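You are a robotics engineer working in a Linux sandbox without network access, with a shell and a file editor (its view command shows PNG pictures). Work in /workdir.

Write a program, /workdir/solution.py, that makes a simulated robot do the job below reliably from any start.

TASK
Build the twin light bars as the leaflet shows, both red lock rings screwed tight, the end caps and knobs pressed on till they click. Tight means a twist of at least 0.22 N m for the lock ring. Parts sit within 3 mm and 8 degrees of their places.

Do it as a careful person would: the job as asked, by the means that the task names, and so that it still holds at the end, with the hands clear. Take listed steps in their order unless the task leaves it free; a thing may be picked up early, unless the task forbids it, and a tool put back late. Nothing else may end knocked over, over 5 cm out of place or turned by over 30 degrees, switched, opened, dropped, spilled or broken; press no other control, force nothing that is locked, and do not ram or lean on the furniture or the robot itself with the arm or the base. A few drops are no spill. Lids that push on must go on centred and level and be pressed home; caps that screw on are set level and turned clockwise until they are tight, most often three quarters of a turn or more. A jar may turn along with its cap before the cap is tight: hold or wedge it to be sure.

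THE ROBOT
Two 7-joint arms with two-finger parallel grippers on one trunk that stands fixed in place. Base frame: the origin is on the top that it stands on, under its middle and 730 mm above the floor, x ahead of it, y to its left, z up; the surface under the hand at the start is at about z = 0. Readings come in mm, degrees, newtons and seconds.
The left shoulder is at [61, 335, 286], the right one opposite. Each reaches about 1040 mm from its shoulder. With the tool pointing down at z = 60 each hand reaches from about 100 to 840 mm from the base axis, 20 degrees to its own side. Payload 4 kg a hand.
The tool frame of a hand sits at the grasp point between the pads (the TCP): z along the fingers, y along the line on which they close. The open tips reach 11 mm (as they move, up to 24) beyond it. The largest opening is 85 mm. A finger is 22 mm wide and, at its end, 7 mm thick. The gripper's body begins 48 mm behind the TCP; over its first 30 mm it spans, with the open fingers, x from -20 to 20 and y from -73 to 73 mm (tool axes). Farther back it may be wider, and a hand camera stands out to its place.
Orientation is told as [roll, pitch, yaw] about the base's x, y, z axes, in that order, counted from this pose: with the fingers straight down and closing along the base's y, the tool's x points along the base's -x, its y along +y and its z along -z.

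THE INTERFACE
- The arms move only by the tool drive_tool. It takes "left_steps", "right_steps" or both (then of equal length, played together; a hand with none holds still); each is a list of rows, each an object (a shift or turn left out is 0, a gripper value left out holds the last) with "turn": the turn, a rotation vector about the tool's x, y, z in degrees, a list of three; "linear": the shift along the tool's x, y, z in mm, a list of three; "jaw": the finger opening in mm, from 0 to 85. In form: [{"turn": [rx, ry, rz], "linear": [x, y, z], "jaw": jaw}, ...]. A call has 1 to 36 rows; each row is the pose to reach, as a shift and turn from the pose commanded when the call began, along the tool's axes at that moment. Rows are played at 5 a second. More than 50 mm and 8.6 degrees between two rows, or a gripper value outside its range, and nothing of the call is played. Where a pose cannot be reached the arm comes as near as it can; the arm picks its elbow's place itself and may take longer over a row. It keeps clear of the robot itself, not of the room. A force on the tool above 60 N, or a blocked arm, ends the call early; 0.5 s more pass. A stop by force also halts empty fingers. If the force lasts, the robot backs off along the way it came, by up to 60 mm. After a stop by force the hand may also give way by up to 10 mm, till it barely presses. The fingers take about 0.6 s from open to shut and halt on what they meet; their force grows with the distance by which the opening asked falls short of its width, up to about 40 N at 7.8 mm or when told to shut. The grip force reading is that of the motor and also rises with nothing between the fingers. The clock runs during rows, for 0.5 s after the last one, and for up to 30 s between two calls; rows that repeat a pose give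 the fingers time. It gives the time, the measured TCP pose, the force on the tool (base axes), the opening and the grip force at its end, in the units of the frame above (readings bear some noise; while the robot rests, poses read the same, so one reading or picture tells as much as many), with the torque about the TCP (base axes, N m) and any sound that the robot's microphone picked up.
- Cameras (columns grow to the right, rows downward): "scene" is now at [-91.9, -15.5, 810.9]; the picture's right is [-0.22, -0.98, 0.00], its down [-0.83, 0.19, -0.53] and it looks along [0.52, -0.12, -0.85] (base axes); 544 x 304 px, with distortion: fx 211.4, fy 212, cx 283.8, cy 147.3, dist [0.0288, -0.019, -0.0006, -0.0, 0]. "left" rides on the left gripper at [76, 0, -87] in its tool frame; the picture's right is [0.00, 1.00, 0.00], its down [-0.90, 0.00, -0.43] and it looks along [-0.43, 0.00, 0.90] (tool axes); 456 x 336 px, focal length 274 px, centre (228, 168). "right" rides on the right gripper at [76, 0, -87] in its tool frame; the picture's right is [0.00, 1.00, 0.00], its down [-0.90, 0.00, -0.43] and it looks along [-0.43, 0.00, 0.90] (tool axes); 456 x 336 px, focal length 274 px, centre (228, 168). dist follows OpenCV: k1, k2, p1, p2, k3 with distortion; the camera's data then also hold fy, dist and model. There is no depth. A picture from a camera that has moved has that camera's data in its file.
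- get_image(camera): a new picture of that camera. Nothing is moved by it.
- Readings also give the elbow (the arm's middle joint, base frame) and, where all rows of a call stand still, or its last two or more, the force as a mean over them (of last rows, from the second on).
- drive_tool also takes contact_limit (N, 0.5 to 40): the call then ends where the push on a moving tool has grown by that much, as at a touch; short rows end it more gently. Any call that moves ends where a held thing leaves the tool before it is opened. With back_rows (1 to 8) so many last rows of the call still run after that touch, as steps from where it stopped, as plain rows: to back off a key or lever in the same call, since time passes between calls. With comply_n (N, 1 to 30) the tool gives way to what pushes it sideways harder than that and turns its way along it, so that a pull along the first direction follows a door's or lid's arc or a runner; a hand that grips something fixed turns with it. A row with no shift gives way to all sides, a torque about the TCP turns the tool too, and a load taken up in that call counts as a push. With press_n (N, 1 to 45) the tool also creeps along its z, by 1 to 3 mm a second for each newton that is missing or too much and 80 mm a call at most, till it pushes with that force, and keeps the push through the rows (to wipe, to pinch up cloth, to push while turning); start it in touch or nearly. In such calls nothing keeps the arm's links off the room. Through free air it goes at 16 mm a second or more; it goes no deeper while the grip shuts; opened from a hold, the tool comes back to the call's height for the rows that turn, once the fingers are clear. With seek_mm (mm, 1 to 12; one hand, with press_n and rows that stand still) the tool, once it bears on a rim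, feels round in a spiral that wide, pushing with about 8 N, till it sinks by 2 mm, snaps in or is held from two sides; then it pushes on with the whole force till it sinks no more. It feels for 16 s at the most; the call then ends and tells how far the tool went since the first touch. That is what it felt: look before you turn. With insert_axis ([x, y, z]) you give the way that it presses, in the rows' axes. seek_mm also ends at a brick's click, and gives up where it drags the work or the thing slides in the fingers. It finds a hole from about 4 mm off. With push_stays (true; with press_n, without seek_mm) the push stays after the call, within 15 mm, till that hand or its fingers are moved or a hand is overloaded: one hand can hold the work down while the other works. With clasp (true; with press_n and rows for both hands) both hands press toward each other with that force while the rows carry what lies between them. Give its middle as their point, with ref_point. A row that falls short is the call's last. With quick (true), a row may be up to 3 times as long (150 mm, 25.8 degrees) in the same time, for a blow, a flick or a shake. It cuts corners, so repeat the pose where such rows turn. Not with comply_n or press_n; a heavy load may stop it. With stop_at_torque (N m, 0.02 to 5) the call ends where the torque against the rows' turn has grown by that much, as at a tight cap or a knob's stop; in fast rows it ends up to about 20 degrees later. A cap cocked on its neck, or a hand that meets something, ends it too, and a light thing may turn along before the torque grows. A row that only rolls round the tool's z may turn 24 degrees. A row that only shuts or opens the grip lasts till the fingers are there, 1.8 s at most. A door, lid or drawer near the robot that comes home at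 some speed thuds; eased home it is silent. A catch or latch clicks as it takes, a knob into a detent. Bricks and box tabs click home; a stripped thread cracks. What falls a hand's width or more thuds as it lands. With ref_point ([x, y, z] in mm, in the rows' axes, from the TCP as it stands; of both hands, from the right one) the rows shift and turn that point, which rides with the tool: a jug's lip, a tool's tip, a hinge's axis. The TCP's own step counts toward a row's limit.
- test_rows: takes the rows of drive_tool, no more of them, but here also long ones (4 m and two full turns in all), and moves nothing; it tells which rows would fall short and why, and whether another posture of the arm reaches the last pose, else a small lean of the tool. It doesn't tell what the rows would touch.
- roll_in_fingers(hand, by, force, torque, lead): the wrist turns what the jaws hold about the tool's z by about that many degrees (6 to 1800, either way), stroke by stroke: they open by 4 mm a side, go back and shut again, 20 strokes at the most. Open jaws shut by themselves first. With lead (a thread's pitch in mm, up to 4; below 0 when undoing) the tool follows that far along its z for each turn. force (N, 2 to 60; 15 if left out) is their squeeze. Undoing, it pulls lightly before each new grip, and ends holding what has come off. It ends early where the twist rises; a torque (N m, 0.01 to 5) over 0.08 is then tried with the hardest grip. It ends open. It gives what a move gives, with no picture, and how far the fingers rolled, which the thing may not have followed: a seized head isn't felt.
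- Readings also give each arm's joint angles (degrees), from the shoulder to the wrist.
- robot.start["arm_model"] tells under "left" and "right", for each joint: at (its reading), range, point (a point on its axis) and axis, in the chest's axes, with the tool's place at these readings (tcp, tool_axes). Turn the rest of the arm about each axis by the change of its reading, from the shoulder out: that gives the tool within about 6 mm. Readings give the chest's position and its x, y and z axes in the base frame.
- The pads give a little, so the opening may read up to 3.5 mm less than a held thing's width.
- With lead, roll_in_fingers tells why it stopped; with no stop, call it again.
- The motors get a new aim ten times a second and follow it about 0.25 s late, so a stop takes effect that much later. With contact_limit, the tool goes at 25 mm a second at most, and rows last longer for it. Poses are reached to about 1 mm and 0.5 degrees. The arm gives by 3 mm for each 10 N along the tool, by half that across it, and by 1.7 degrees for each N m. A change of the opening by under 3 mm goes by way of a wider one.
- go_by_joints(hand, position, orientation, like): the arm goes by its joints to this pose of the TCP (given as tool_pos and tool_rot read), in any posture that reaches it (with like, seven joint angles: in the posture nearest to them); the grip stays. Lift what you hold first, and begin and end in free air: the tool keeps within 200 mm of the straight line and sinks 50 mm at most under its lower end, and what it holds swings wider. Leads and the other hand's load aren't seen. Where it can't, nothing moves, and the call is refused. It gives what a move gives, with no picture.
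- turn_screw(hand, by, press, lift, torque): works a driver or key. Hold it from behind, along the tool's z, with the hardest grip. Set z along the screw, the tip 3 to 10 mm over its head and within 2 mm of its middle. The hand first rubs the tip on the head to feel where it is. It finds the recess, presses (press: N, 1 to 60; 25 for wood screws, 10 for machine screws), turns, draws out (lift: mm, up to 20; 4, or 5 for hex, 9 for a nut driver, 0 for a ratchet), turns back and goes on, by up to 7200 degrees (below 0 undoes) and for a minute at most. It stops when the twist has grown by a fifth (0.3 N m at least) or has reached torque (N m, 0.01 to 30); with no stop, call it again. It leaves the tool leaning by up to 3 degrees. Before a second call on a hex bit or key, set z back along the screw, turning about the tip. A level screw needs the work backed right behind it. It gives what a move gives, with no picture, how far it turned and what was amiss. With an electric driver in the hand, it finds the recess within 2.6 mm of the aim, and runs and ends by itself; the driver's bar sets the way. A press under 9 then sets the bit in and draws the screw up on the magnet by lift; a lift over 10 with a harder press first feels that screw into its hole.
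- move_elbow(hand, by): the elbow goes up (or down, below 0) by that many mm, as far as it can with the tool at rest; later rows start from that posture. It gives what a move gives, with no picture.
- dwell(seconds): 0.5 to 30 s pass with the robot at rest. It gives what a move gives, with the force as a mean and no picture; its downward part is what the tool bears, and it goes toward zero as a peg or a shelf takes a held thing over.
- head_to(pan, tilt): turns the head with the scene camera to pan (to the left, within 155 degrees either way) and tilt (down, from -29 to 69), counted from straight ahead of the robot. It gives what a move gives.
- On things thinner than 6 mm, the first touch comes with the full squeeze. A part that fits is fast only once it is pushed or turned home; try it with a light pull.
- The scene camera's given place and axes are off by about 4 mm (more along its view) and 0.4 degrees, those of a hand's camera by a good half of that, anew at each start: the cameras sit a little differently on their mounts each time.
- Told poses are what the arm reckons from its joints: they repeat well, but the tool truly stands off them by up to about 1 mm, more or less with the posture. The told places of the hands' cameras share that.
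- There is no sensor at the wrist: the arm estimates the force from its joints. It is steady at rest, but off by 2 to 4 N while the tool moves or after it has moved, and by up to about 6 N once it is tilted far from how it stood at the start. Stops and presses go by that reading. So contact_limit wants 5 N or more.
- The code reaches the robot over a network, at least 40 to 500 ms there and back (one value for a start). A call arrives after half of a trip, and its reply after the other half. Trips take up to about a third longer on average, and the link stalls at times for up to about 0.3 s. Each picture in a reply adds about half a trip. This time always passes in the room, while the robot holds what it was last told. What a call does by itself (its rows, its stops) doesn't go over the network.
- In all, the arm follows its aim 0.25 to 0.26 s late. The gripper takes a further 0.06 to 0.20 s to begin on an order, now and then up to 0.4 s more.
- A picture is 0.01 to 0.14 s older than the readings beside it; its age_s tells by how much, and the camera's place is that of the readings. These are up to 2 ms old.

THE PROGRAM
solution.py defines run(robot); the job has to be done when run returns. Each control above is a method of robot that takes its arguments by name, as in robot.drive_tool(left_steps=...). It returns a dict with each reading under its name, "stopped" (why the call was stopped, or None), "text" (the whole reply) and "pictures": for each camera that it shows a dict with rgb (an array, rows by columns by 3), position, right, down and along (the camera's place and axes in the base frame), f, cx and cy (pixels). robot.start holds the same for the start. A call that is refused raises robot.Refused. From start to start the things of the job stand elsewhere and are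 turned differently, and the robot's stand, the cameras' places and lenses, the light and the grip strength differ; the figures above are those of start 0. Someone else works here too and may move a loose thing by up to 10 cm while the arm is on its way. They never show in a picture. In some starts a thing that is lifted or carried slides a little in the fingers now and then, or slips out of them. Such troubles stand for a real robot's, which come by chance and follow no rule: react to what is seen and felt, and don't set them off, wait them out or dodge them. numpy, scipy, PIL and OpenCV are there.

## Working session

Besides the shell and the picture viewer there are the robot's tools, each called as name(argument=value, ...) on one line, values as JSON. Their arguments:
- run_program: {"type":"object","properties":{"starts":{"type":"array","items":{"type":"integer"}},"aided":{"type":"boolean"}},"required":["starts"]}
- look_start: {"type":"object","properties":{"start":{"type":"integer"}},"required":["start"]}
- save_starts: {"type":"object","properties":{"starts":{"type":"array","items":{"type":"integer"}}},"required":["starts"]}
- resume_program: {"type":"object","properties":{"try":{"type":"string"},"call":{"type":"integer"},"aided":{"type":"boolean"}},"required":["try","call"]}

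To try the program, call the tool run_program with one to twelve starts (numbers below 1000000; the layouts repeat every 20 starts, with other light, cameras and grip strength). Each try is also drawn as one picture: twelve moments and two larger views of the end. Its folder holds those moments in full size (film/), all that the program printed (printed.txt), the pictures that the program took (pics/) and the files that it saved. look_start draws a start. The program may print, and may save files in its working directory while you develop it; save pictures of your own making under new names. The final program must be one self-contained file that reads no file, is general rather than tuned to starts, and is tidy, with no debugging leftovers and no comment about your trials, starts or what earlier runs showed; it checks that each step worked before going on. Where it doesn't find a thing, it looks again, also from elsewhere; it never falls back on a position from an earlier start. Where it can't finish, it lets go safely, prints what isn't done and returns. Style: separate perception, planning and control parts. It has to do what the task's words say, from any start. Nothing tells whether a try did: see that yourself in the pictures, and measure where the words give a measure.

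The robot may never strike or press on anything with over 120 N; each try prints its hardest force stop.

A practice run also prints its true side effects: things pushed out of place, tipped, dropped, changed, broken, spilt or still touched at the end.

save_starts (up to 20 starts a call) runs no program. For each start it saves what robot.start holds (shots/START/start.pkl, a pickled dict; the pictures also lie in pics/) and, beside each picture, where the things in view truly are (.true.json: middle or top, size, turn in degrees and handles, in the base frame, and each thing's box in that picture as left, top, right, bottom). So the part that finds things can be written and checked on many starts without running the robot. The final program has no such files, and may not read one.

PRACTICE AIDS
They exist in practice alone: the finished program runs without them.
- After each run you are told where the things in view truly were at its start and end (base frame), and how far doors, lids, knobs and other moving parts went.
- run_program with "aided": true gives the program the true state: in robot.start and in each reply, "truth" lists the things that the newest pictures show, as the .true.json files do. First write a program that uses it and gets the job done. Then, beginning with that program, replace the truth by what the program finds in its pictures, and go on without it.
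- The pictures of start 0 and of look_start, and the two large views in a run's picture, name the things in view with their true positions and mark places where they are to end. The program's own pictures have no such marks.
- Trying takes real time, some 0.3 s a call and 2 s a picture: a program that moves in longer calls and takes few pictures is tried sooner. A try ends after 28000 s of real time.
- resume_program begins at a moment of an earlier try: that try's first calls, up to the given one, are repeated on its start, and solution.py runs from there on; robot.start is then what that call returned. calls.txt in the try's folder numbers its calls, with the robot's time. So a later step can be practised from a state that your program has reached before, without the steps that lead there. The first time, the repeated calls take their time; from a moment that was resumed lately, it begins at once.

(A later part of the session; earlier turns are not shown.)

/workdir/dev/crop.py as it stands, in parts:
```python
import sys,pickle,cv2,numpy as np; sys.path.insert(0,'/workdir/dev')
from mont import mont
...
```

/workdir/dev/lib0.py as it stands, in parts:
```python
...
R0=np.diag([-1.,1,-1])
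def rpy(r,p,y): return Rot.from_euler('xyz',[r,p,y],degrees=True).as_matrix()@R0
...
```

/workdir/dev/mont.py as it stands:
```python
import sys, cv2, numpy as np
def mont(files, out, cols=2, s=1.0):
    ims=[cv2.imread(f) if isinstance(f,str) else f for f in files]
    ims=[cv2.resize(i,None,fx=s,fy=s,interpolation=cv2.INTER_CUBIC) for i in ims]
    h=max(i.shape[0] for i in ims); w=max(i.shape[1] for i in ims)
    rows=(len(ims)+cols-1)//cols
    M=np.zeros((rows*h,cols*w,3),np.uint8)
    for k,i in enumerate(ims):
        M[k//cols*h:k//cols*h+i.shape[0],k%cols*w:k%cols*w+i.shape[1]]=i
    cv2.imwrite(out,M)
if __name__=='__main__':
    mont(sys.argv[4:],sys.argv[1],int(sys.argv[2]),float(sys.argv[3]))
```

View /tmp/a.png

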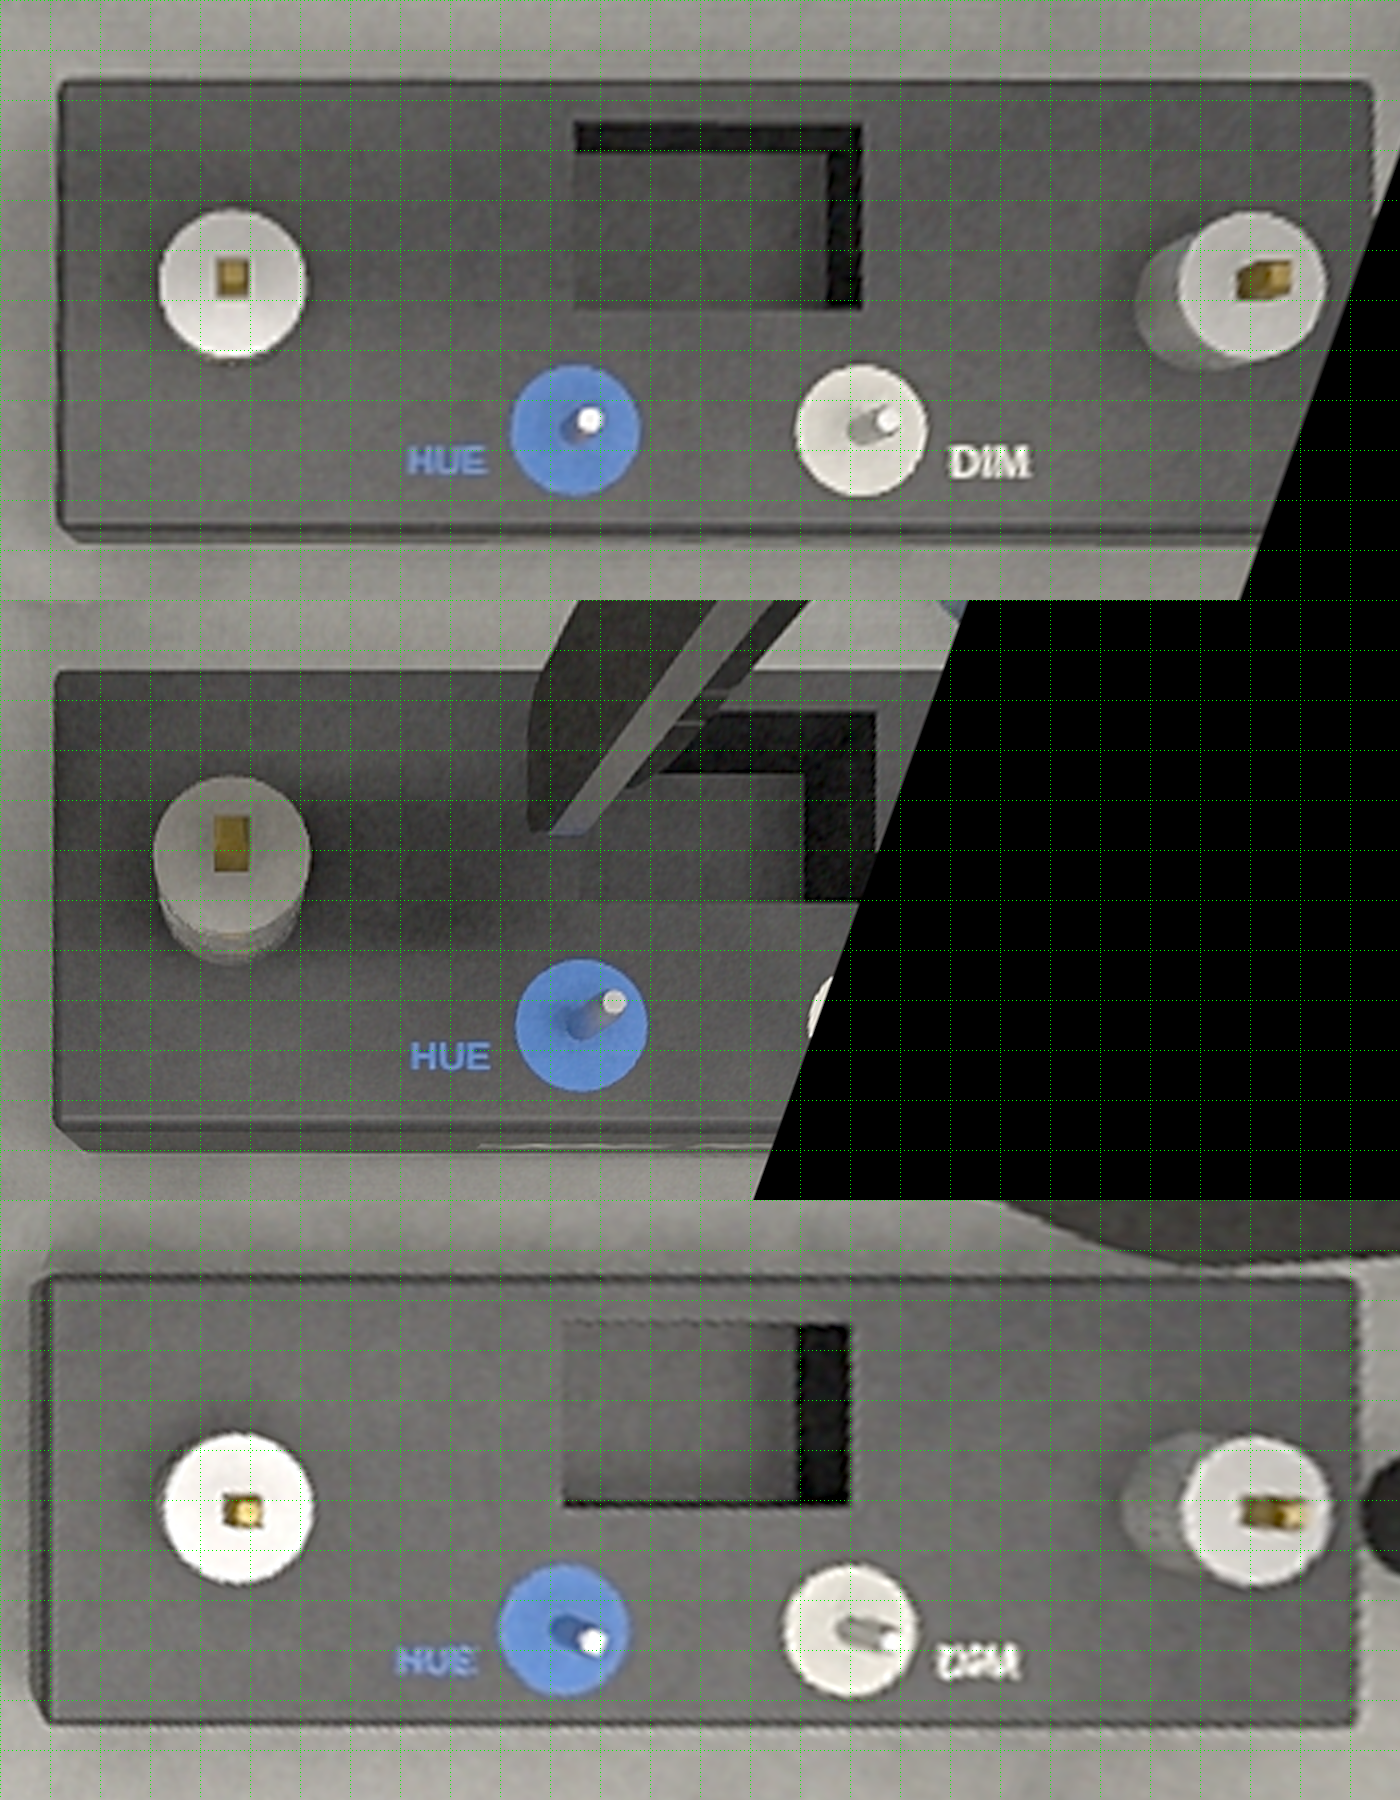

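```bash
cd /workdir; python3 - <<'E'
import pickle,numpy as np
exec(open('dev/lib0.py').read())
np.set_printoptions(precision=2,suppress=True)
A=[];B=[]
for s in range(20):
    d=pickle.load(open(f'shots/{s}/start.pkl','rb'))
    for k in ('left','right'):
        p=d['pictures'][k]; R=rpy(*d[k+'_tool_rot']); A.append(R.T@(p['position']-d[k+'_tool_pos'])); B.append(R.T@p['along'])
print(np.mean(A,0),np.std(A,0),np.mean(B,0)*1000,np.std(B,0)*1000, np.degrees(np.arcsin(np.mean(B,0)[0])))
c=np.mean(A,0); a=np.arcsin(-np.mean(B,0)[0])
M=np.array([[0,1,0],[-np.cos(a),0,-np.sin(a)],[-np.sin(a),0,np.cos(a)]]).T
for f in ('004','005'):
  for l in pickle.load(open(f'runs/{f}_start8/log.pkl','rb'))[:20]:
    p=l['pic']; C=np.array([p['right'],p['down'],p['along']]).T; R=C@M.T
    print(l['tag'],l['pos'],p['position']-R@c,Rot.from_matrix(l['rot']@R0).as_euler('xyz',True),Rot.from_matrix(R@R0).as_euler('xyz',True),p['age_s'])
E
```

```text
[ 75.68   0.02 -86.67] [0.36 0.37 0.3 ] [-430.33    0.09  902.67] [1.   0.85 0.48] -25.488278227419077
hi [344.5  85.5 199.7] [345.    85.19 200.05] [0. 0. 0.] [-0.03 -0.08  0.04] 0.043
lo [344.6  85.1  70. ] [344.77  84.99  70.21] [0. 0. 0.] [-0.02 -0.06  0.03] 0.051
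hi [345.   84.9 199.9] [345.41  85.08 200.33] [ -0.2   0.  -60.1] [ -0.1   -0.08 -60.12] 0.038
hi [345.1  85.1 199.6] [345.43  85.08 199.86] [   0.3   -0.1 -112.9] [   0.34    0.06 -112.91] 0.054
lo [344.8  85.4  69.9] [345.21  85.04  70.2 ] [   0.     0.1 -112.9] [   0.14    0.1  -112.88] 0.043
hi [343.4  85.4 199.6] [343.85  85.35 199.67] [   0.1    0.1 -112.9] [   0.17    0.12 -112.88] 0.052
lo [343.4  85.2  69.5] [343.93  84.86  69.88] [   0.1    0.1 -112.9] [   0.16    0.12 -112.89] 0.031
hi [342.4  84.6 199.6] [342.8   84.54 199.87] [   0.2    0.  -113.4] [   0.29    0.05 -113.38] 0.027
hi [341.3  85.4 199.7] [341.64  85.4  199.86] [   0.2    0.  -113.9] [   0.31    0.06 -113.86] 0.038
mid [341.2 180.4  69.3] [341.56 180.5   69.85] [-0.1 -0.4  6.4] [-0.14 -0.55  6.39] 0.031
mid [341.2 179.8  68.7] [341.36 179.89  68.98] [   0.1    0.1 -174. ] [   0.11    0.2  -173.93] 0.031
tilt [327.   83.6  62.8] [327.53  83.6   62.53] [   0.   -24.7 -173.7] [   0.05  -24.61 -173.74] 0.029
stick above [248.  175.4 145.1] [248.29 175.19 145.38] [-0.1  0.  13.8] [-0.13 -0.04 13.83] 0.028
stick at [248.1 175.2  95.2] [248.51 175.22  95.3 ] [-0.1  0.  13.8] [-0.12 -0.05 13.84] 0.036
stick gripped [248.2 175.1  95.3] [248.54 175.12  95.42] [-0.1  0.  13.8] [-0.14 -0.07 13.85] 0.049
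stick held [ 400.7 -129.8  409.5] [ 401.08 -129.88  409.87] [-0.1 -0.1 90.1] [-0.15 -0.03 90.13] 0.035
stick side [ 400.  -199.7  300.2] [ 400.11 -200.7   300.15] [90. 90.  0.] [ 42.41  89.93 -47.71] 0.037
stick side2 [ 400.  -199.7  300.2] [ 400.12 -200.51  300.13] [90. 90.  0.] [ 39.11  89.92 -51.01] 0.036
stick side3 [ 400.  -199.7  300.2] [ 400.11 -200.51  300.14] [90. 90.  0.] [ 42.32  89.92 -47.79] 0.038
stick under [ 400.  -199.7  300.2] [ 400.22 -200.51  300.14] [90. 90.  0.] [ 41.57  89.92 -48.55] 0.028
adapter above [381.7 173.2  75.8] [382.09 172.88  76.22] [-0.1 -0.1 18.9] [-0.15 -0.14 18.85] 0.04
adapter at [381.6 173.1  25.6] [382.02 173.07  26.22] [-0.1 -0.1 18.8] [-0.16 -0.15 18.85] 0.038
adapter gripped [381.9 173.2  27. ] [381.93 172.73  27.36] [-0.1 -0.1 18.9] [-0.14 -0.17 18.87] 0.051
adapter held [ 399.8 -169.8  365.3] [ 400.44 -170.05  365.45] [ 0.2  0.1 90.2] [ 0.06  0.14 90.14] 0.025
adapter side [ 400.  -199.7  300.2] [ 400.11 -200.6   300.15] [90. 90.  0.] [ 43.26  89.93 -46.85] 0.037
adapter side2 [ 400.  -199.7  300.2] [ 400.11 -200.51  300.14] [90. 90.  0.] [ 42.32  89.92 -47.79] 0.033
adapter side3 [ 400.  -199.7  300.2] [ 400.11 -200.51  300.14] [90. 90.  0.] [ 42.32  89.92 -47.79] 0.025
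adapter under [ 400.  -199.7  300.2] [ 400.12 -200.61  300.13] [90. 90.  0.] [ 40.52  89.92 -49.59] 0.025
ring above [448.4 123.8  73.9] [448.82 123.88  74.27] [0.  0.1 0.2] [-0.01 -0.03  0.16] 0.042
ring at [449.2 124.   23.5] [449.63 123.98  24.08] [0.  0.1 0.2] [-0.01 -0.04  0.17] 0.031
ring gripped [449.4 124.   23.6] [449.76 123.99  24.11] [0.  0.  0.2] [-0.01 -0.06  0.18] 0.029
ring held [ 400.1 -170.1  364.6] [ 400.58 -170.1   364.67] [ 0.2  0.  89.9] [ 0.06  0.05 89.89] 0.05<sys>:0: UserWarning: Gimbal lock detected. Setting third angle to zero since it is not possible to uniquely determine all angles.
```

```bash
cd /workdir; mkdir -p dev/src; cat > dev/src/a_head.py <<'E'
"""Builds the twin light bars: finds the kit, then fits its parts in the leaflet's order.

The file has four parts: the shapes of the kit and the hand, perception, planning
and control. Lengths are in mm, angles in degrees, and poses are 4x4 matrices.
"""
from dataclasses import dataclass, field
from itertools import product

import cv2
import numpy as np
from scipy import ndimage
from scipy.spatial.transform import Rotation

# =============================================================================
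# Shapes
# =============================================================================


def pose_of(position=(0, 0, 0), turn=(0, 0, 0)):
    """The pose at a position, turned by a rotation vector."""
    pose = np.eye(4)
    pose[:3, :3] = cv2.Rodrigues(np.radians(np.asarray(turn, float)))[0]
    pose[:3, 3] = position
    return pose


def upright(x=0.0, y=0.0, z=0.0, yaw=0.0):
    return pose_of((x, y, z), (0, 0, yaw))


def shifted(pose, shift):
    return pose_of(shift) @ pose


def raised(pose, height):
    return shifted(pose, (0, 0, height))


def inverse(pose):
    return np.linalg.inv(pose)


def carry(pose, points):
    return np.asarray(points, float) @ pose[:3, :3].T + pose[:3, 3]


def turn_of(pose):
    return Rotation.from_matrix(pose[:3, :3]).as_rotvec(degrees=True)


def yaw_of(pose):
    return np.degrees(np.arctan2(pose[1, 0], pose[0, 0]))


def lean_of(pose):
    """The angle between a pose's z axis and the vertical."""
    return np.degrees(np.arccos(np.clip(pose[2, 2], -1, 1)))


def wrapped(angle, period=360.0):
    return (angle + period / 2) % period - period / 2


def length(vectors):
    return np.linalg.norm(vectors, axis=-1)


def apart(a, b):
    """The level distance between two poses."""
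    return length(a[:2, 3] - b[:2, 3])


def circle(radius, z, at=(0, 0)):
    count = int(np.clip(radius * 2.6, 16, 40))
    angles = np.arange(count) * 2 * np.pi / count
    radius = radius / np.sqrt(np.cos(np.pi / count))
    return np.c_[at[0] + radius * np.cos(angles), at[1] + radius * np.sin(angles), np.full(count, z)]


def rectangle(size_x, size_y, z, at=(0, 0)):
    corners = np.array([[1, -1], [1, 1], [-1, 1], [-1, -1]]) * [size_x / 2, size_y / 2]
    return np.c_[corners + at, np.full(4, z)]


def square(size, z, at=(0, 0)):
    return rectangle(size, size, z, at)


class Solid:
    """A convex body, lofted through level outlines from the lowest to the highest."""

    def __init__(self, colour, *outlines):
        self.colour = colour
        self.outlines = np.array(outlines, float)
        self.corners = self.outlines.reshape(-1, 3)
        lower, upper = self.outlines[:-1], self.outlines[1:]
        sides = np.cross(np.roll(lower, -1, axis=1) - lower, upper - lower)
        self.sides = sides / length(sides)[..., None]
        self.normals = np.vstack([self.sides.reshape(-1, 3), [[0, 0, -1], [0, 0, 1]]])
        anchors = np.vstack([lower.reshape(-1, 3), lower[0, :1], upper[-1, :1]])
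        self.offsets = (self.normals * anchors).sum(1)

    def edges(self):
        """Yields each edge's two ends and the normals of the two faces that meet there."""
        count = self.outlines.shape[1]
        flat = np.tile([0.0, 0, 1], (1, count, 1))
        faces = np.concatenate([-flat, self.sides, flat])
        for level, i in product(range(len(self.outlines)), range(count)):
            ring = self.outlines[level]
            yield ring[i], ring[(i + 1) % count], faces[level, i], faces[level + 1, i]
            if level:
                yield self.outlines[level - 1, i], ring[i], faces[level, i - 1], faces[level, i]

    def hides(self, points, eye):
        """Which of the points this body hides from the eye."""
        outside = points @ self.normals.T - self.offsets + 0.1
        rate = (eye - points) @ self.normals.T
        crossing = -outside / np.where(np.abs(rate) < 1e-9, 1e-9, rate)
        enter = np.where(rate < 0, crossing, 0).max(1)
        leave = np.where(rate >= 0, crossing, 1).min(1)
        return enter < leave


class Shape:
    """Solids and level marks, with points sampled along all their edges."""

    def __init__(self, solids, marks=()):
        self.solids, self.marks = list(solids), list(marks)
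        self.corners = np.vstack([solid.corners for solid in self.solids])
        edges = [edge for solid in self.solids for edge in solid.edges()]
        edges += [(a, b, (0, 0, 1), (0, 0, 0)) for mark in self.marks for a, b in zip(mark, np.roll(mark, -1, 0))]
        samples = []
        for start, end, face_a, face_b in edges:
            size = length(end - start)
            count = 1 if size < 3.2 else int(min(size, 2.2 * np.sqrt(size)))
            for share in (np.arange(count) + 0.8) / (count + 0.6):
                samples.append((start + share * (end - start), (end - start) / size, face_a, face_b))
        self.points, self.tangents, self.face_a, self.face_b = np.array(samples).transpose(1, 0, 2)
        self.sharp = (self.face_a * self.face_b).sum(1) < 0.3

    def visible_edges(self, eye):
        """The points and directions of the outline and the creases that the eye sees."""
        sight = eye - self.points
        front_a, front_b = (self.face_a * sight).sum(1) > 0, (self.face_b * sight).sum(1) > 0
        index = np.flatnonzero((front_a != front_b) | (front_a & self.sharp))
        for solid in self.solids:
            index = index[~solid.hides(self.points[index], eye)]
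        return self.points[index], self.tangents[index]

    def placed(self, pose):
        solids = [Solid(solid.colour, *carry(pose, solid.outlines)) for solid in self.solids]
        return Shape(solids, [carry(pose, mark) for mark in self.marks])

    def __add__(self, other):
        return Shape(self.solids + other.solids, self.marks + other.marks)


def turned_body(colour, *profile, at=(0, 0)):
    return Solid(colour, *(circle(radius, z, at) for radius, z in profile))


def square_body(colour, *profile, at=(0, 0)):
    return Solid(colour, *(square(size, z, at) for size, z in profile))

E
cat > dev/src/c_fit.py <<'E'

# =============================================================================
# Perception
# =============================================================================


def sample(image, pixels):
    """Bilinear values of an image at an array of (column, row) places."""
    grid = pixels.reshape(len(pixels), -1, 2).astype(np.float32)
    values = cv2.remap(image, grid, None, cv2.INTER_LINEAR, borderMode=cv2.BORDER_CONSTANT)
    return values.reshape(pixels.shape[:-1] + image.shape[2:])


class View:
    """A hand camera's picture, with the poses of the camera and the tool."""

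    def __init__(self, picture, mount, opening):
        self.rgb = np.asarray(picture["rgb"], np.float32)
        self.focal = picture["f"]
        self.centre = np.array([picture["cx"], picture["cy"]]) - 0.5
        told = np.eye(4)
        told[:3] = np.transpose([picture[key] for key in ("right", "down", "along", "position")])
        self.tool = told @ inverse(CAMERA_MOUNT)
        self.pose = self.tool @ mount
        self.clear = np.zeros(self.rgb.shape[:2], np.float32)
        self.clear[3:-3, 3:-3] = 1
        self.cover(carry(self.tool, finger_hulls(opening)))
        tone = cv2.GaussianBlur((self.rgb / np.percentile(self.rgb, 70)) ** 0.7, (0, 0), 0.7)
        grey = tone.mean(2, keepdims=True)
        tone = grey + 2 * (tone - grey)
        self.slopes = [cv2.Scharr(tone, -1, dx, 1 - dx) / 32 for dx in (1, 0)]

    def pixels(self, in_camera):
        return self.centre + self.focal * in_camera[..., :2] / np.maximum(in_camera[..., 2:], 5)

    def project(self, points):
        return self.pixels(carry(inverse(self.pose), points))

    def on_level(self, pixels, z):
        """Where the rays through these pixels meet the level z."""
        flat = (np.asarray(pixels, float) - self.centre) / self.focal
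        rays = flat @ self.pose[:3, :2].T + self.pose[:3, 2]
        return self.pose[:3, 3] + rays * (z - self.pose[2, 3]) / np.minimum(rays[..., 2:], -1e-3)

    def silhouette(self, hulls, margin=0):
        mask = np.zeros(self.rgb.shape[:2], np.uint8)
        for corners in hulls:
            outline = cv2.convexHull(np.round(self.project(corners) * 8).astype(np.int32))
            cv2.fillConvexPoly(mask, outline, 1, shift=3)
        return cv2.dilate(mask, np.ones((2 * margin + 1,) * 2, np.uint8)) > 0

    def cover(self, hulls, margin=2):
        """Leaves out of all later fits what these bodies hide."""
        self.clear[self.silhouette(hulls, margin)] = 0

    def contrast(self, pixels, normals):
        """How fast the colour changes along the normals."""
        change = sum(sample(slope, pixels) * normals[..., i, None] for i, slope in enumerate(self.slopes))
        return length(change)

    def outline(self, shape, in_camera):
        """A shape's visible edge points, with their pixels and their normals in the picture."""
        points, tangents = shape.visible_edges(inverse(in_camera)[:3, 3])
        pixels = self.pixels(carry(in_camera, points))
        along = self.pixels(carry(in_camera, points + 0.1 * tangents)) - pixels
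        return points, pixels, along[:, ::-1] * [1, -1] / (length(along)[:, None] + 1e-9)

    def match(self, shape, in_camera, reach):
        """Pairs a shape's edge points with the picture's edges within so many pixels."""
        points, pixels, normals = self.outline(shape, in_camera)
        shown = sample(self.clear, pixels) > 0.99
        steps = np.arange(-reach - 0.5, reach + 0.6, 0.5)
        profile = self.contrast(pixels[:, None] + steps[:, None] * normals[:, None], normals[:, None])
        profile = ndimage.gaussian_filter1d(profile, 0.8, axis=1, mode="nearest")
        before, middle, after = profile[:, :-2], profile[:, 1:-1], profile[:, 2:]
        peaks = middle * ((middle >= before) & (middle > after))
        appeal = np.sqrt(peaks) * np.exp(-0.5 * (steps[1:-1] / reach) ** 2)
        best = np.arange(len(points)), appeal.argmax(1)
        bend = np.maximum(2 * middle[best] - before[best] - after[best], 1e-6)
        offsets = steps[1:-1][best[1]] + 0.25 * np.clip((after[best] - before[best]) / bend, -1, 1)
        weights = np.clip((peaks[best] - FAINT_EDGE) / (PLAIN_EDGE - FAINT_EDGE), 0, 1)
        return points[shown], (pixels + offsets[:, None] * normals)[shown], normals[shown], weights[shown]


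FAINT_EDGE, PLAIN_EDGE = 0.02, 0.12


def fit_edges(views, shape, in_camera, spread, reaches=(4, 3, 2, 2, 1.5, 1.5)):
    """Finds the values for which in_camera(values, view) lays a shape on the pictures' edges.

    The values start at zero and are expected within their spread. Gives them with
    the share of the shape's edges that the pictures bear out.
    """
    spread = np.asarray(spread, float)
    values, support = np.zeros(len(spread)), 0.0
    for reach in reaches:
        pairs = [view.match(shape, in_camera(values, view), reach) for view in views]
        strength = np.concatenate([pair[3] for pair in pairs])
        if len(strength) < 12:
            return values, 0.0

        def misses(trial):
            return np.concatenate([((view.pixels(carry(in_camera(trial, view), points)) - found) * normals).sum(1)
                                   for view, (points, found, normals, _) in zip(views, pairs)])

        miss = misses(values)
        slope = np.transpose([(misses(values + step) - miss) / 0.01 for step in 0.01 * np.eye(len(values))])
        for _ in range(4):
            weight = strength / (1 + (miss / (0.35 * reach)) ** 2)
            stiffness = slope.T * weight @ slope + np.diag(spread ** -2)
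            step = -np.linalg.solve(stiffness, slope.T * weight @ miss + values / spread ** 2)
            values, miss = values + step, miss + slope @ step
        support = np.mean(np.sqrt(strength) * np.exp(-0.5 * (miss / 0.7) ** 2))
    return values, support


def fit_pose(views, shape, pose, spread, **options):
    """Refines a pose along those of its own six axes that have a spread."""
    spread = np.asarray(spread, float)
    axes = np.eye(6)[spread > 0]

    def moved(values):
        change = values @ axes
        return pose @ pose_of(change[:3], change[3:])

    values, support = fit_edges(views, shape, lambda values, view: inverse(view.pose) @ moved(values),
                                spread[spread > 0], **options)
    return moved(values), support
E
cat > dev/src/b_kit.py <<'E'

DOWN = np.diag([-1.0, 1, -1, 1])
CAMERA_MOUNT = pose_of((75.7, 0, -86.7), (0, -25.49, 0)) @ upright(yaw=90)


def tip_reach(opening):
    """How far the fingertips stand beyond the TCP at this opening."""
    return np.interp(opening, (0, 20, 40, 60, 75, 85), (24.2, 23.8, 22.2, 18.8, 14.8, 11))


def finger_hulls(opening):
    """The corners, in the tool's frame, of the pads and of the links behind them."""
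    inner, tip = opening / 2, tip_reach(opening)
    pad = list(product((-11, 11), (inner, inner + 8), (tip - 38, tip)))
    back = [(x, inner + y, tip - z) for x in (-14, 14) for y, z in ((7, 12), (13, 18), (26, 50), (3, 50))]
    link = [(x, y, z) for x in (-20, 20) for y, z in ((inner + 6, tip - 40), (inner + 24, tip - 38), (76, -58), (12, -84))]
    return np.array([np.multiply(hull, (1, side, 1)) for hull in (pad, back, link) for side in (1, -1)])
E
cat > dev/tools.py <<'E'
import sys,pickle,glob; sys.path.insert(0,'/workdir/dev')
from mont import mont
import numpy as np, cv2
np.set_printoptions(precision=2,suppress=True,linewidth=170)
def overlay(view,items,s=5,size=None,g=0.65,label=None,centre=None):
    """items: (shape, pose)"""
    P=[view.outline(sh,np.linalg.inv(view.pose)@po)[1] for sh,po in items]
    A=np.vstack(P) if P else np.zeros((0,2))
    im=view.rgb
    if size is None: x0=y0=0; h,w=im.shape[:2]
    else:
        w,h=size; c=((A.min(0)+A.max(0))/2 if centre is None else np.array(centre)); c=np.clip(c,0,im.shape[1::-1]); x0,y0=int(c[0]-w/2),int(c[1]-h/2)
    im=np.pad(im,((400,400),(400,400),(0,0)))[400+y0:400+y0+h,400+x0:400+x0+w,::-1]
    im=cv2.resize((255*(im/255.)**g).astype('u1'),None,fx=s,fy=s,interpolation=cv2.INTER_CUBIC)
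    for p in A:
        q=(p-[x0,y0]+.5)*s-.5
        if np.abs(q).max()<1e4: cv2.circle(im,(int(round(q[0])),int(round(q[1]))),1 if s>2 else 0,(0,255,0),-1)
    if label: cv2.putText(im,label,(3,14),0,0.5,(0,255,255),1)
    return im
E
cat > dev/t1.py <<'E'
from tools import *
for f in ['a_head','b_kit','c_fit']: exec(open(f'/workdir/dev/src/{f}.py').read())
P=pickle.load(open('/workdir/runs/004_start8/log.pkl','rb'))
H=25
slab=Solid('black',rectangle(260,90,0),rectangle(260,90,H-2),rectangle(256,86,H))
def stud(x): return [turned_body('white',(14,H),(14,39),at=(x,0)),square_body('brass',(6,39),(6,45.5),(4,47),at=(x,0))]
def shaft(x): return [turned_body('metal',(3,H),(3,H+10),(2.2,H+11),at=(x,-26))]
marks=[circle(12.8,H,(-28,-26)),circle(12.8,H,(28,-26)),rectangle(57,37,H,(0,17))]
pl=Shape([slab]+stud(-96)+stud(96)+shaft(-28)+shaft(28),marks)
views=[View(l['pic'],CAMERA_MOUNT,l['width']) for l in P]
p0=upright(345,-10,0,-90)
f=lambda v,view: inverse(view.tool@CAMERA_MOUNT@pose_of(v[:3],v[3:6]))@p0@upright(v[6],v[7],0,v[8])
v,sup=fit_edges(views,pl,f,[3,3,3,.5,.5,.5,5,5,3],reaches=(8,6,4,3,2,2,1.5,1.5))
print(v,sup)
mount=CAMERA_MOUNT@pose_of(v[:3],v[3:6]); pose=p0@upright(v[6],v[7],0,v[8]); np.save('/tmp/mount8.npy',mount)
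views=[View(l['pic'],mount,l['width']) for l in P]
for w in views:
    q,s=fit_pose([w],pl,pose,[5,5,5,0,0,3]); print(q[:3,3],round(yaw_of(q),2),round(s,2))
tiny=square_body('x',(.1,-5),(.1,-4))
def dims(name,make,x0):
    from scipy.optimize import least_squares
    x=np.array(x0,float)
    for it,reach in enumerate((4,3,2,1.5,1.5)):
        sh=make(*x); pairs=[w.match(sh,inverse(w.pose)@pose,reach) for w in views]
        from scipy.spatial import cKDTree
        T=cKDTree(sh.points); idx=[T.query(p[0])[1] if len(p[0]) else np.zeros(0,int) for p in pairs]
        J=[]
        for k in range(len(x)):
            a=make(*(x+1e-4*np.eye(len(x))[k])).points
            J.append((a-sh.points)/1e-4 if a.shape==sh.points.shape else (sh.points-make(*(x-1e-4*np.eye(len(x))[k])).points)/1e-4)
        J=np.array(J)
        def res(d):
            pts=sh.points+np.tensordot(d,J,1)
            return np.concatenate([((w.project(carry(pose,pts[i]))-p[1])*p[2]).sum(1)*np.sqrt(p[3]) for w,p,i in zip(views,pairs,idx)]+[d*.05])
        r=least_squares(res,0*x,loss='soft_l1',f_scale=.3); x=x+r.x
    print(name,x,np.std(r.fun))
dims('slab',lambda a,b,h,z0,x,y:Shape([Solid('k',rectangle(a,b,z0,(x,y)),rectangle(a,b,h-2,(x,y)),rectangle(a-4,b-4,h,(x,y)))]),[260,90,25.1,0,0,0])
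for sx in (-1,1):
    dims('disc',lambda r,z,x,y:Shape([tiny],[circle(r,z,(x,y))]),[12.8,25,sx*28,-26])
    dims('studtop',lambda r,z,x,y:Shape([tiny],[circle(r,z,(x,y))]),[14,39,sx*96,0])
    dims('shaft',lambda r,z,r2,x,y:Shape([turned_body('metal',(r,H),(r,z-1),(r2,z),at=(x,y))]),[3,36.2,2.2,sx*28,-26])
    dims('peg',lambda a,z0,z1,b,z2:Shape([square_body('metal',(a,z0),(a,z1),(b,z2),at=(sx*96,0))]),[6.1,39,45.5,4.1,47])
dims('well',lambda a,b,z,x,y:Shape([tiny],[rectangle(a,b,z,(x,y))]),[57,37,25,0,17])
ims=[overlay(views[i],[(pl,pose)],2) for i in (1,4,10,11)]
for im,i in zip(ims,(1,4,10,11)): im[cv2.resize(views[i].clear,None,fx=2,fy=2)<.5,2]+=60
mont(ims,'/tmp/a.png',2)
E
cd dev; python3 t1.py
```

```text
[ 0.88 -0.29  4.19 -0.12  0.11 -0.36  0.76  1.09  0.24] 0.6207947600803643
[346.64 -11.31  -1.87] -89.74 0.65
[346.11 -10.65  -0.03] -89.94 0.5
[346.16 -10.78  -0.58] -89.71 0.71
[346.21 -10.93  -0.29] -89.74 0.73
[346.39 -10.59   0.6 ] -89.66 0.58
[346.03 -10.83  -0.48] -89.77 0.73
[346.62 -10.67   0.48] -89.55 0.6
[346.   -10.79  -0.33] -89.77 0.72
[346.05 -10.74  -0.45] -89.76 0.72
[347.37 -12.38  -2.76] -89.37 0.58
[344.6  -12.58  -2.89] -90.27 0.67
[345.65 -10.37   0.41] -89.82 0.54
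slab [259.19  89.43  26.14  -0.44  -0.41  -0.16] 0.4810405719816492
disc [ 12.7   25.81 -28.56 -25.42] 0.3140903665568231
studtop [ 13.73  37.57 -95.65  -0.2 ] 0.39423613168210425
shaft [  2.57  36.14   2.17 -28.42 -25.39] 0.5883694501156155
peg [ 5.72 38.09 40.42  6.34 43.14] 0.561870573079403
disc [ 12.71  25.88  27.52 -25.32] 0.2322653172960076
studtop [13.83 36.88 95.43 -0.21] 0.12071682589127136
shaft [  2.94  38.13   1.27  28.36 -25.28] 0.5141660920658611
peg [ 5.73 36.55 44.9  15.76 41.39] 0.38807769277360143
well [56.75 36.81 25.69 -0.6  16.79] 0.26010154488272746
```

View /tmp/a.png

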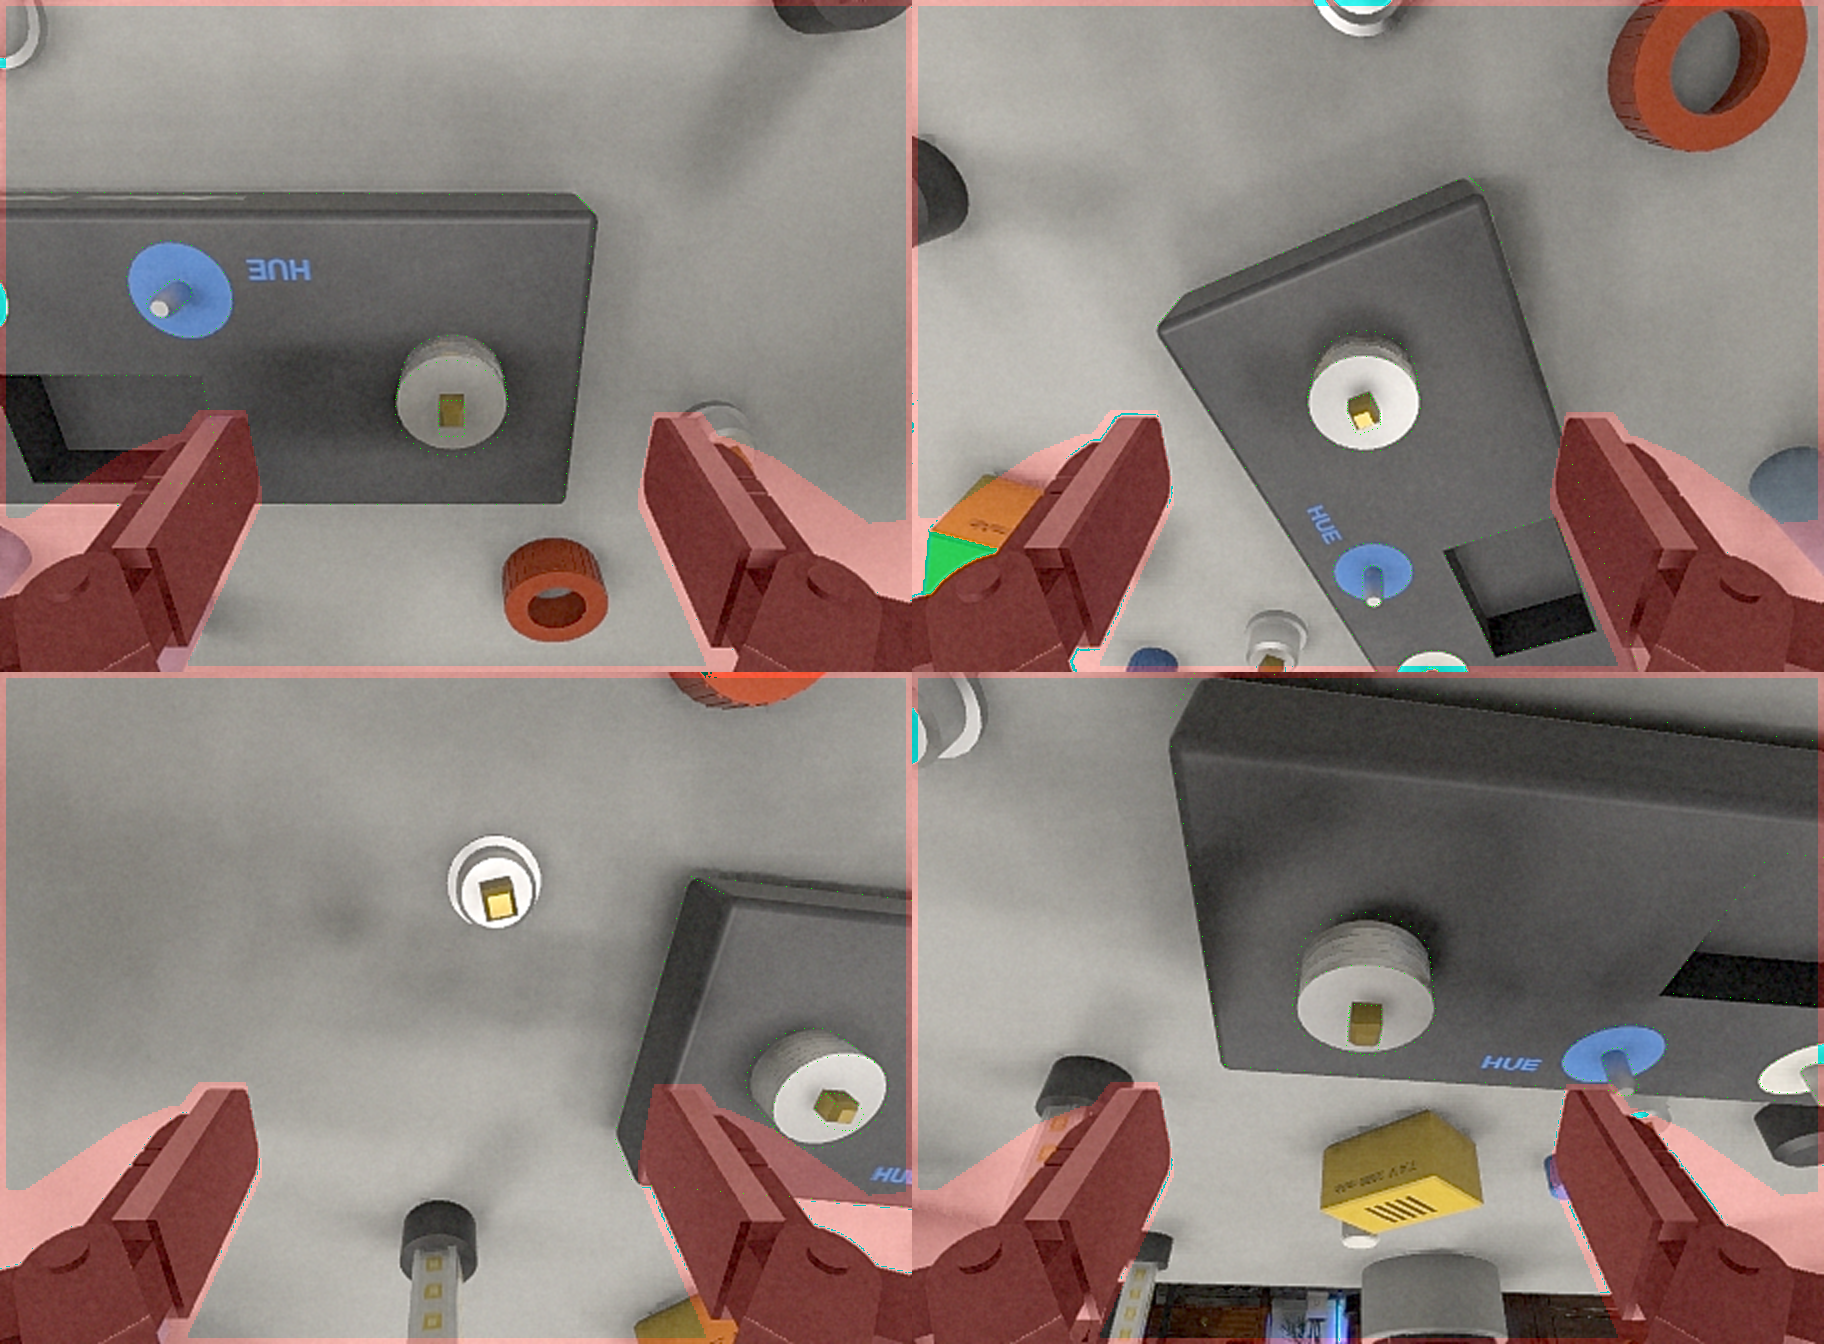

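```bash
cd /workdir/dev; cat > t2.py <<'E'
from tools import *
from scipy.optimize import least_squares
from scipy.spatial import cKDTree
for f in ['a_head','b_kit','c_fit']: exec(open(f'/workdir/dev/src/{f}.py').read())
def bundle(views,make,d0,incam,spread,reaches=(4,3,2,1.5,1.5),v0=None):
    names=list(d0); x=np.array([d0[k] for k in names],float); v=np.zeros(len(spread)) if v0 is None else v0; spread=np.array(spread,float)
    mk=lambda x: make(**dict(zip(names,x)))
    for reach in reaches:
        sh=mk(x); pairs=[w.match(sh,incam(v,i,w),reach) for i,w in enumerate(views)]
        T=cKDTree(sh.points); idx=[T.query(p[0])[1] if len(p[0]) else np.zeros(0,int) for p in pairs]
        J=[]
        for k in range(len(x)):
            a=mk(x+1e-4*np.eye(len(x))[k]).points
            J.append((a-sh.points)/1e-4 if a.shape==sh.points.shape else (sh.points-mk(x-1e-4*np.eye(len(x))[k]).points)/1e-4)
        J=np.array(J)
        def res(z):
            d=z[:len(x)]; u=z[len(x):]
            pts=sh.points+np.tensordot(d,J,1)
            return np.concatenate([((w.pixels(carry(incam(u,k,w),pts[i]))-p[1])*p[2]).sum(1)*np.sqrt(p[3]) for k,(w,p,i) in enumerate(zip(views,pairs,idx))]+[d*.3,u/spread*.5])
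        r=least_squares(res,np.r_[0*x,v],loss='soft_l1',f_scale=.3,max_nfev=8); x=x+r.x[:len(x)]; v=r.x[len(x):]
    print({k:round(float(a),2) for k,a in zip(names,x)},np.median(np.abs(r.fun)))
    return mk(x),v
if __name__=='__main__':
    P=pickle.load(open('/workdir/runs/004_start8/log.pkl','rb'))+[l for l in pickle.load(open('/workdir/runs/005_start8/log.pkl','rb')) if l['tag'] in ('knob above','battery above','cap above','stick above')]
    def make(H,ch,sx,sr,sz,pw,pz,pz2,kx,ky,kr,kz,wa,wb,wy,wz):
        slab=Solid('black',rectangle(260,90,0.5),rectangle(260,90,H-ch),rectangle(260-2*ch,90-2*ch,H))
        def stud(x): return [turned_body('white',(sr,H),(sr,sz),at=(x,0)),square_body('brass',(pw,sz),(pw,pz),(pw-2,pz2),at=(x,0))]
        def shaft(x): return [turned_body('metal',(3,H),(3,kz-1.5),(2,kz),at=(x,ky))]
        marks=[circle(kr,H,(-kx,ky)),circle(kr,H,(kx,ky)),rectangle(wa,wb,H,(0,wy))]
        return Shape([slab]+stud(-sx)+stud(sx)+shaft(-kx)+shaft(kx),marks)
    views=[View(l['pic'],CAMERA_MOUNT,l['width']) for l in P]
    def incam(v,i,w):
        return np.diag([1+v[9]/100,1+v[9]/100,1,1])@inverse(shifted(w.tool,v[10+3*i:13+3*i])@CAMERA_MOUNT@pose_of(v[:3],v[3:6]))@upright(345,-10,0,-90)@upright(v[6],v[7],0,v[8])
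    for fs in (2,0.01):
        v0=np.r_[.8,-.2,3,-.1,.1,-.36,.7,1,.2,0,np.zeros(3*len(views))]
        sh,v=bundle(views,make,dict(H=26,ch=1.5,sx=95.5,sr=13.8,sz=38,pw=6,pz=45,pz2=47,kx=28,ky=-25,kr=12.7,kz=38,wa=57,wb=37,wy=17,wz=6),incam,[3,3,3,.5,.5,.5,5,5,3,fs]+[.1]*3*len(views),v0=v0,reaches=(3,2,1.5,1.5))
        print(v[:10]); print(v[10:].reshape(-1,3).T)
E
time python3 t2.py
```

```text
{'H': 25.09, 'ch': 2.13, 'sx': 95.26, 'sr': 13.63, 'sz': 36.97, 'pw': 5.9, 'pz': 42.29, 'pz2': 43.69, 'kx': 28.07, 'ky': -25.07, 'kr': 12.7, 'kz': 35.91, 'wa': 56.54, 'wb': 36.72, 'wy': 17.05, 'wz': 6.0} 0.12103564372494519
[ 0.51 -0.03  4.78  0.    0.16 -0.22  0.38  0.67  0.13 -0.07]
[[ 0.2   0.33 -0.   -0.21  0.26 -0.04  0.17 -0.01 -0.07 -0.    0.08  1.4  -0.07 -0.56 -0.05 -0.06]
 [ 0.16  0.01 -0.11  0.02  0.08 -0.03  0.18 -0.07 -0.13  0.41  0.25 -0.19  0.01  0.04 -0.24 -0.48]
 [ 0.04 -0.07  0.3   0.08 -0.16  0.29 -0.02  0.12  0.2  -0.08  0.02 -0.04 -0.39  0.01 -0.27 -0.07]]
{'H': 25.12, 'ch': 2.13, 'sx': 95.26, 'sr': 13.63, 'sz': 37.0, 'pw': 5.9, 'pz': 42.33, 'pz2': 43.71, 'kx': 28.06, 'ky': -25.07, 'kr': 12.7, 'kz': 35.96, 'wa': 56.53, 'wb': 36.72, 'wy': 17.05, 'wz': 6.0} 0.12043237267210063
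[ 0.51 -0.04  4.61 -0.    0.16 -0.22  0.39  0.67  0.14 -0.  ]
[[ 0.2   0.36 -0.01 -0.21  0.25 -0.03  0.17 -0.01 -0.06  0.    0.06  1.34 -0.08 -0.6  -0.05 -0.07]
 [ 0.15  0.01 -0.11  0.02  0.07 -0.02  0.17 -0.07 -0.12  0.43  0.26 -0.2   0.01  0.04 -0.24 -0.48]
 [ 0.06 -0.1   0.36  0.13 -0.16  0.34 -0.02  0.18  0.26 -0.09  0.01 -0.05 -0.36  0.01 -0.26 -0.07]]
real	0m6.789s
user	0m11.191s
sys	0m0.231s
```

```bash
cd /workdir/dev; cat > t3.py <<'E'
from t2 import *
L=pickle.load(open('/workdir/runs/005_start8/log.pkl','rb'))
P=pickle.load(open('/workdir/runs/004_start8/log.pkl','rb'))[:11]
def make(z0,a,b,ch,sx,sr,sz,pw,pz,pz2,pw2,kx,ky,kr,kz,wa,wb,wy):
    H=28
    slab=Solid('black',rectangle(a,b,z0),rectangle(a,b,H-ch),rectangle(a-2*ch,b-2*ch,H))
    def stud(x): return [turned_body('white',(sr,H),(sr,sz),at=(x,0)),square_body('brass',(pw,sz),(pw,pz),(pw2,pz2),at=(x,0))]
    def shaft(x): return [turned_body('metal',(3,H),(3,kz-1.5),(2,kz),at=(x,ky))]
    marks=[circle(kr,H,(-kx,ky)),circle(kr,H,(kx,ky)),rectangle(wa,wb,H,(0,wy))]
    return Shape([slab]+stud(-sx)+stud(sx)+shaft(-kx)+shaft(kx),marks)
views=[View(l['pic'],CAMERA_MOUNT,l['width']) for l in P]
def incam(v,i,w):
    return inverse(shifted(w.tool,v[9+3*i:12+3*i])@CAMERA_MOUNT@pose_of(v[:3],v[3:6]))@upright(345,-10,0,-90)@upright(v[6],v[7],0,v[8])
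sh,v=bundle(views,make,dict(z0=2.5,a=260,b=90,ch=2,sx=95.2,sr=13.6,sz=40,pw=6,pz=45.5,pz2=47,pw2=4,kx=28,ky=-25,kr=12.7,kz=39,wa=56.6,wb=36.6,wy=17),incam,[3,3,3,.5,.5,.5,5,5,3]+[.1]*3*len(views),v0=np.r_[.5,1.2,1.8,0,.16,-.22,.4,.7,.1,np.zeros(33)],reaches=(3,2,1.5,1.5))
print(v[:9]); mount=CAMERA_MOUNT@pose_of(v[:3],v[3:6]); np.save('/tmp/mount8.npy',mount)
def octa(a,c,z):
    h=a/2; k=h-c
    return np.array([[h,-k,z],[h,k,z],[k,h,z],[-k,h,z],[-h,k,z],[-h,-k,z],[-k,-h,z],[k,-h,z]])
M=dict(
stick=(lambda r,h,a,z1,a2,z2,p,z3,p2: Shape([turned_body('k',(r,0),(r,h)),square_body('m',(a,h),(a,z1),(a2,z2)),square_body('b',(p,z2),(p,z3),(p2,108))]),dict(r=14,h=14,a=15.2,z1=92.5,a2=12,z2=96,p=8,z3=106,p2=5.2),(248,175,14)),
adapter=(lambda r,h,a,z1,a2,z2,p,z3,p2: Shape([turned_body('k',(r,0),(r,h)),turned_body('m',(a,h),(a,z1),(a2,z2)),square_body('b',(p,z2),(p,z3),(p2,26))]),dict(r=13,h=3,a=10.5,z1=12.5,a2=9,z2=14,p=8,z3=24,p2=5.2),(382,173,19)),
ring=(lambda r,h,a: Shape([turned_body('k',(r,0),(r,h))],[circle(a,h)]),dict(r=19,h=16,a=11),(449,124,0)),
battery=(lambda a,b,c,h,c2: Shape([Solid('y',rectangle(a-2*c,b-2*c,0),rectangle(a,b,c),rectangle(a,b,h-c2),rectangle(a-2*c2,b-2*c2,h))]),dict(a=56,b=36,c=2,h=30,c2=1.5),(209,56,135)),
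knob=(lambda r,h,c: Shape([turned_body('k',(r,0),(r,h-c),(r-c,h))]),dict(r=10,h=16,c=.5),(199,-25,0)),
cap=(lambda r,h,c: Shape([turned_body('k',(r,0),(r,h-c),(r-c,h))]),dict(r=14,h=19,c=3),(254,-98,0)),
tube=(lambda r,h,a: Shape([turned_body('k',(r,0),(r,h))],[circle(a,h)]),dict(r=14,h=78.5,a=11),(463,-26,0)))
ims=[]
for k,(name,(mk,d0,(x,y,yaw))) in enumerate(M.items()):
    ls=[L[8*k+j] for j in (0,1,4,6,7)]; g=L[8*k+2]
    views=[View(l['pic'],mount if l['side']=='left' else CAMERA_MOUNT,l['width']) for l in ls]
    p0=upright(x,y,0,yaw); T=np.eye(4); T[:3,:3]=g['rot'];T[:3,3]=g['pos']; inh=inverse(T)@p0
    def incam(v,i,w):
        if i<2: return inverse(w.pose)@p0@upright(v[0],v[1],v[12],v[2])
        T=np.eye(4); T[:3,3],T[:3,:3],_=ls[i]['b']
        return pose_of(v[3:6])@inverse(w.pose)@T@inh@pose_of(v[6:9],v[9:12])
    if k==0: v0=np.zeros(13)
    print(name); sh,v=bundle(views,mk,d0,incam,[2,2,2,3,3,3,1,1,1,1,1,1,.3],reaches=(8,5,3,2,1.5,1.5) if k==0 else (3,2,1.5,1.5),v0=v0.copy()); print(v)
    if k==0: v0[3:6]=v[3:6]
    if k in (0,1,3): ims+=[overlay(w,[(sh,w.pose@incam(v,i,w))],3,(130,190)) for i,w in enumerate(views) if i!=3]
mont(ims,'/tmp/a.png',4)
E
python3 t3.py
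```

```text
{'z0': 1.34, 'a': 258.77, 'b': 89.03, 'ch': 1.3, 'sx': 95.18, 'sr': 13.63, 'sz': 39.71, 'pw': 5.87, 'pz': 45.14, 'pz2': 47.31, 'pw2': 1.76, 'kx': 28.05, 'ky': -25.04, 'kr': 12.69, 'kz': 38.78, 'wa': 56.39, 'wb': 36.71, 'wy': 17.01} 0.14429223682872258
[ 0.51  0.94  2.39 -0.08  0.15 -0.24  0.36  0.63  0.15]
stick
{'r': 13.97, 'h': 16.05, 'a': 15.23, 'z1': 91.53, 'a2': 11.22, 'z2': 95.6, 'p': 8.08, 'z3': 105.35, 'p2': 4.24} 0.165931525186501
[ 0.25 -0.22  0.56 -0.27 -2.    0.26 -0.3  -0.48 -0.14 -0.4   0.23 -0.63 -0.04]
adapterTraceback (most recent call last):
  File "/workdir/dev/t3.py", line 37, in <module>
    print(name); sh,v=bundle(views,mk,d0,incam,[2,2,2,3,3,3,1,1,1,1,1,1,.3],reaches=(8,5,3,2,1.5,1.5) if k==0 else (3,2,1.5,1.5),v0=v0.copy()); print(v)
                      ~~~~~~^^^^^^^^^^^^^^^^^^^^^^^^^^^^^^^^^^^^^^^^^^^^^^^^^^^^^^^^^^^^^^^^^^^^^^^^^^^^^^^^^^^^^^^^^^^^^^^^^^^^^^^^^^^^^^^^^^
  File "/workdir/dev/t2.py", line 9, in bundle
    sh=mk(x); pairs=[w.match(sh,incam(v,i,w),reach) for i,w in enumerate(views)]
  File "/workdir/dev/t2.py", line 7, in <lambda>
    mk=lambda x: make(**dict(zip(names,x)))
                 ~~~~^^^^^^^^^^^^^^^^^^^^^^
  File "/workdir/dev/t3.py", line 21, in <lambda>
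    adapter=(lambda r,h,a,z1,a2,z2,p,z3,p2: Shape([turned_body('k',(r,0),(r,h)),turned_body('m',(a,h),(a,z1),(a2,z2)),square_body('b',(p,z2),(p,z3),(p2,26))]),dict(r=13,h=3,a=10.5,z1=12.5,a2=9,z2=14,p=8,z3=24,p2=5.2),(382,173,19)),
                                                                                ~~~~~~~~~~~^^^^^^^^^^^^^^^^^^^^^^^^^^
  File "<string>", line 159, in turned_body
  File "<string>", line 94, in __init__
ValueError: setting an array element with a sequence. The requested array has an inhomogeneous shape after 1 dimensions. The detected shape was (3,) + inhomogeneous part.
```

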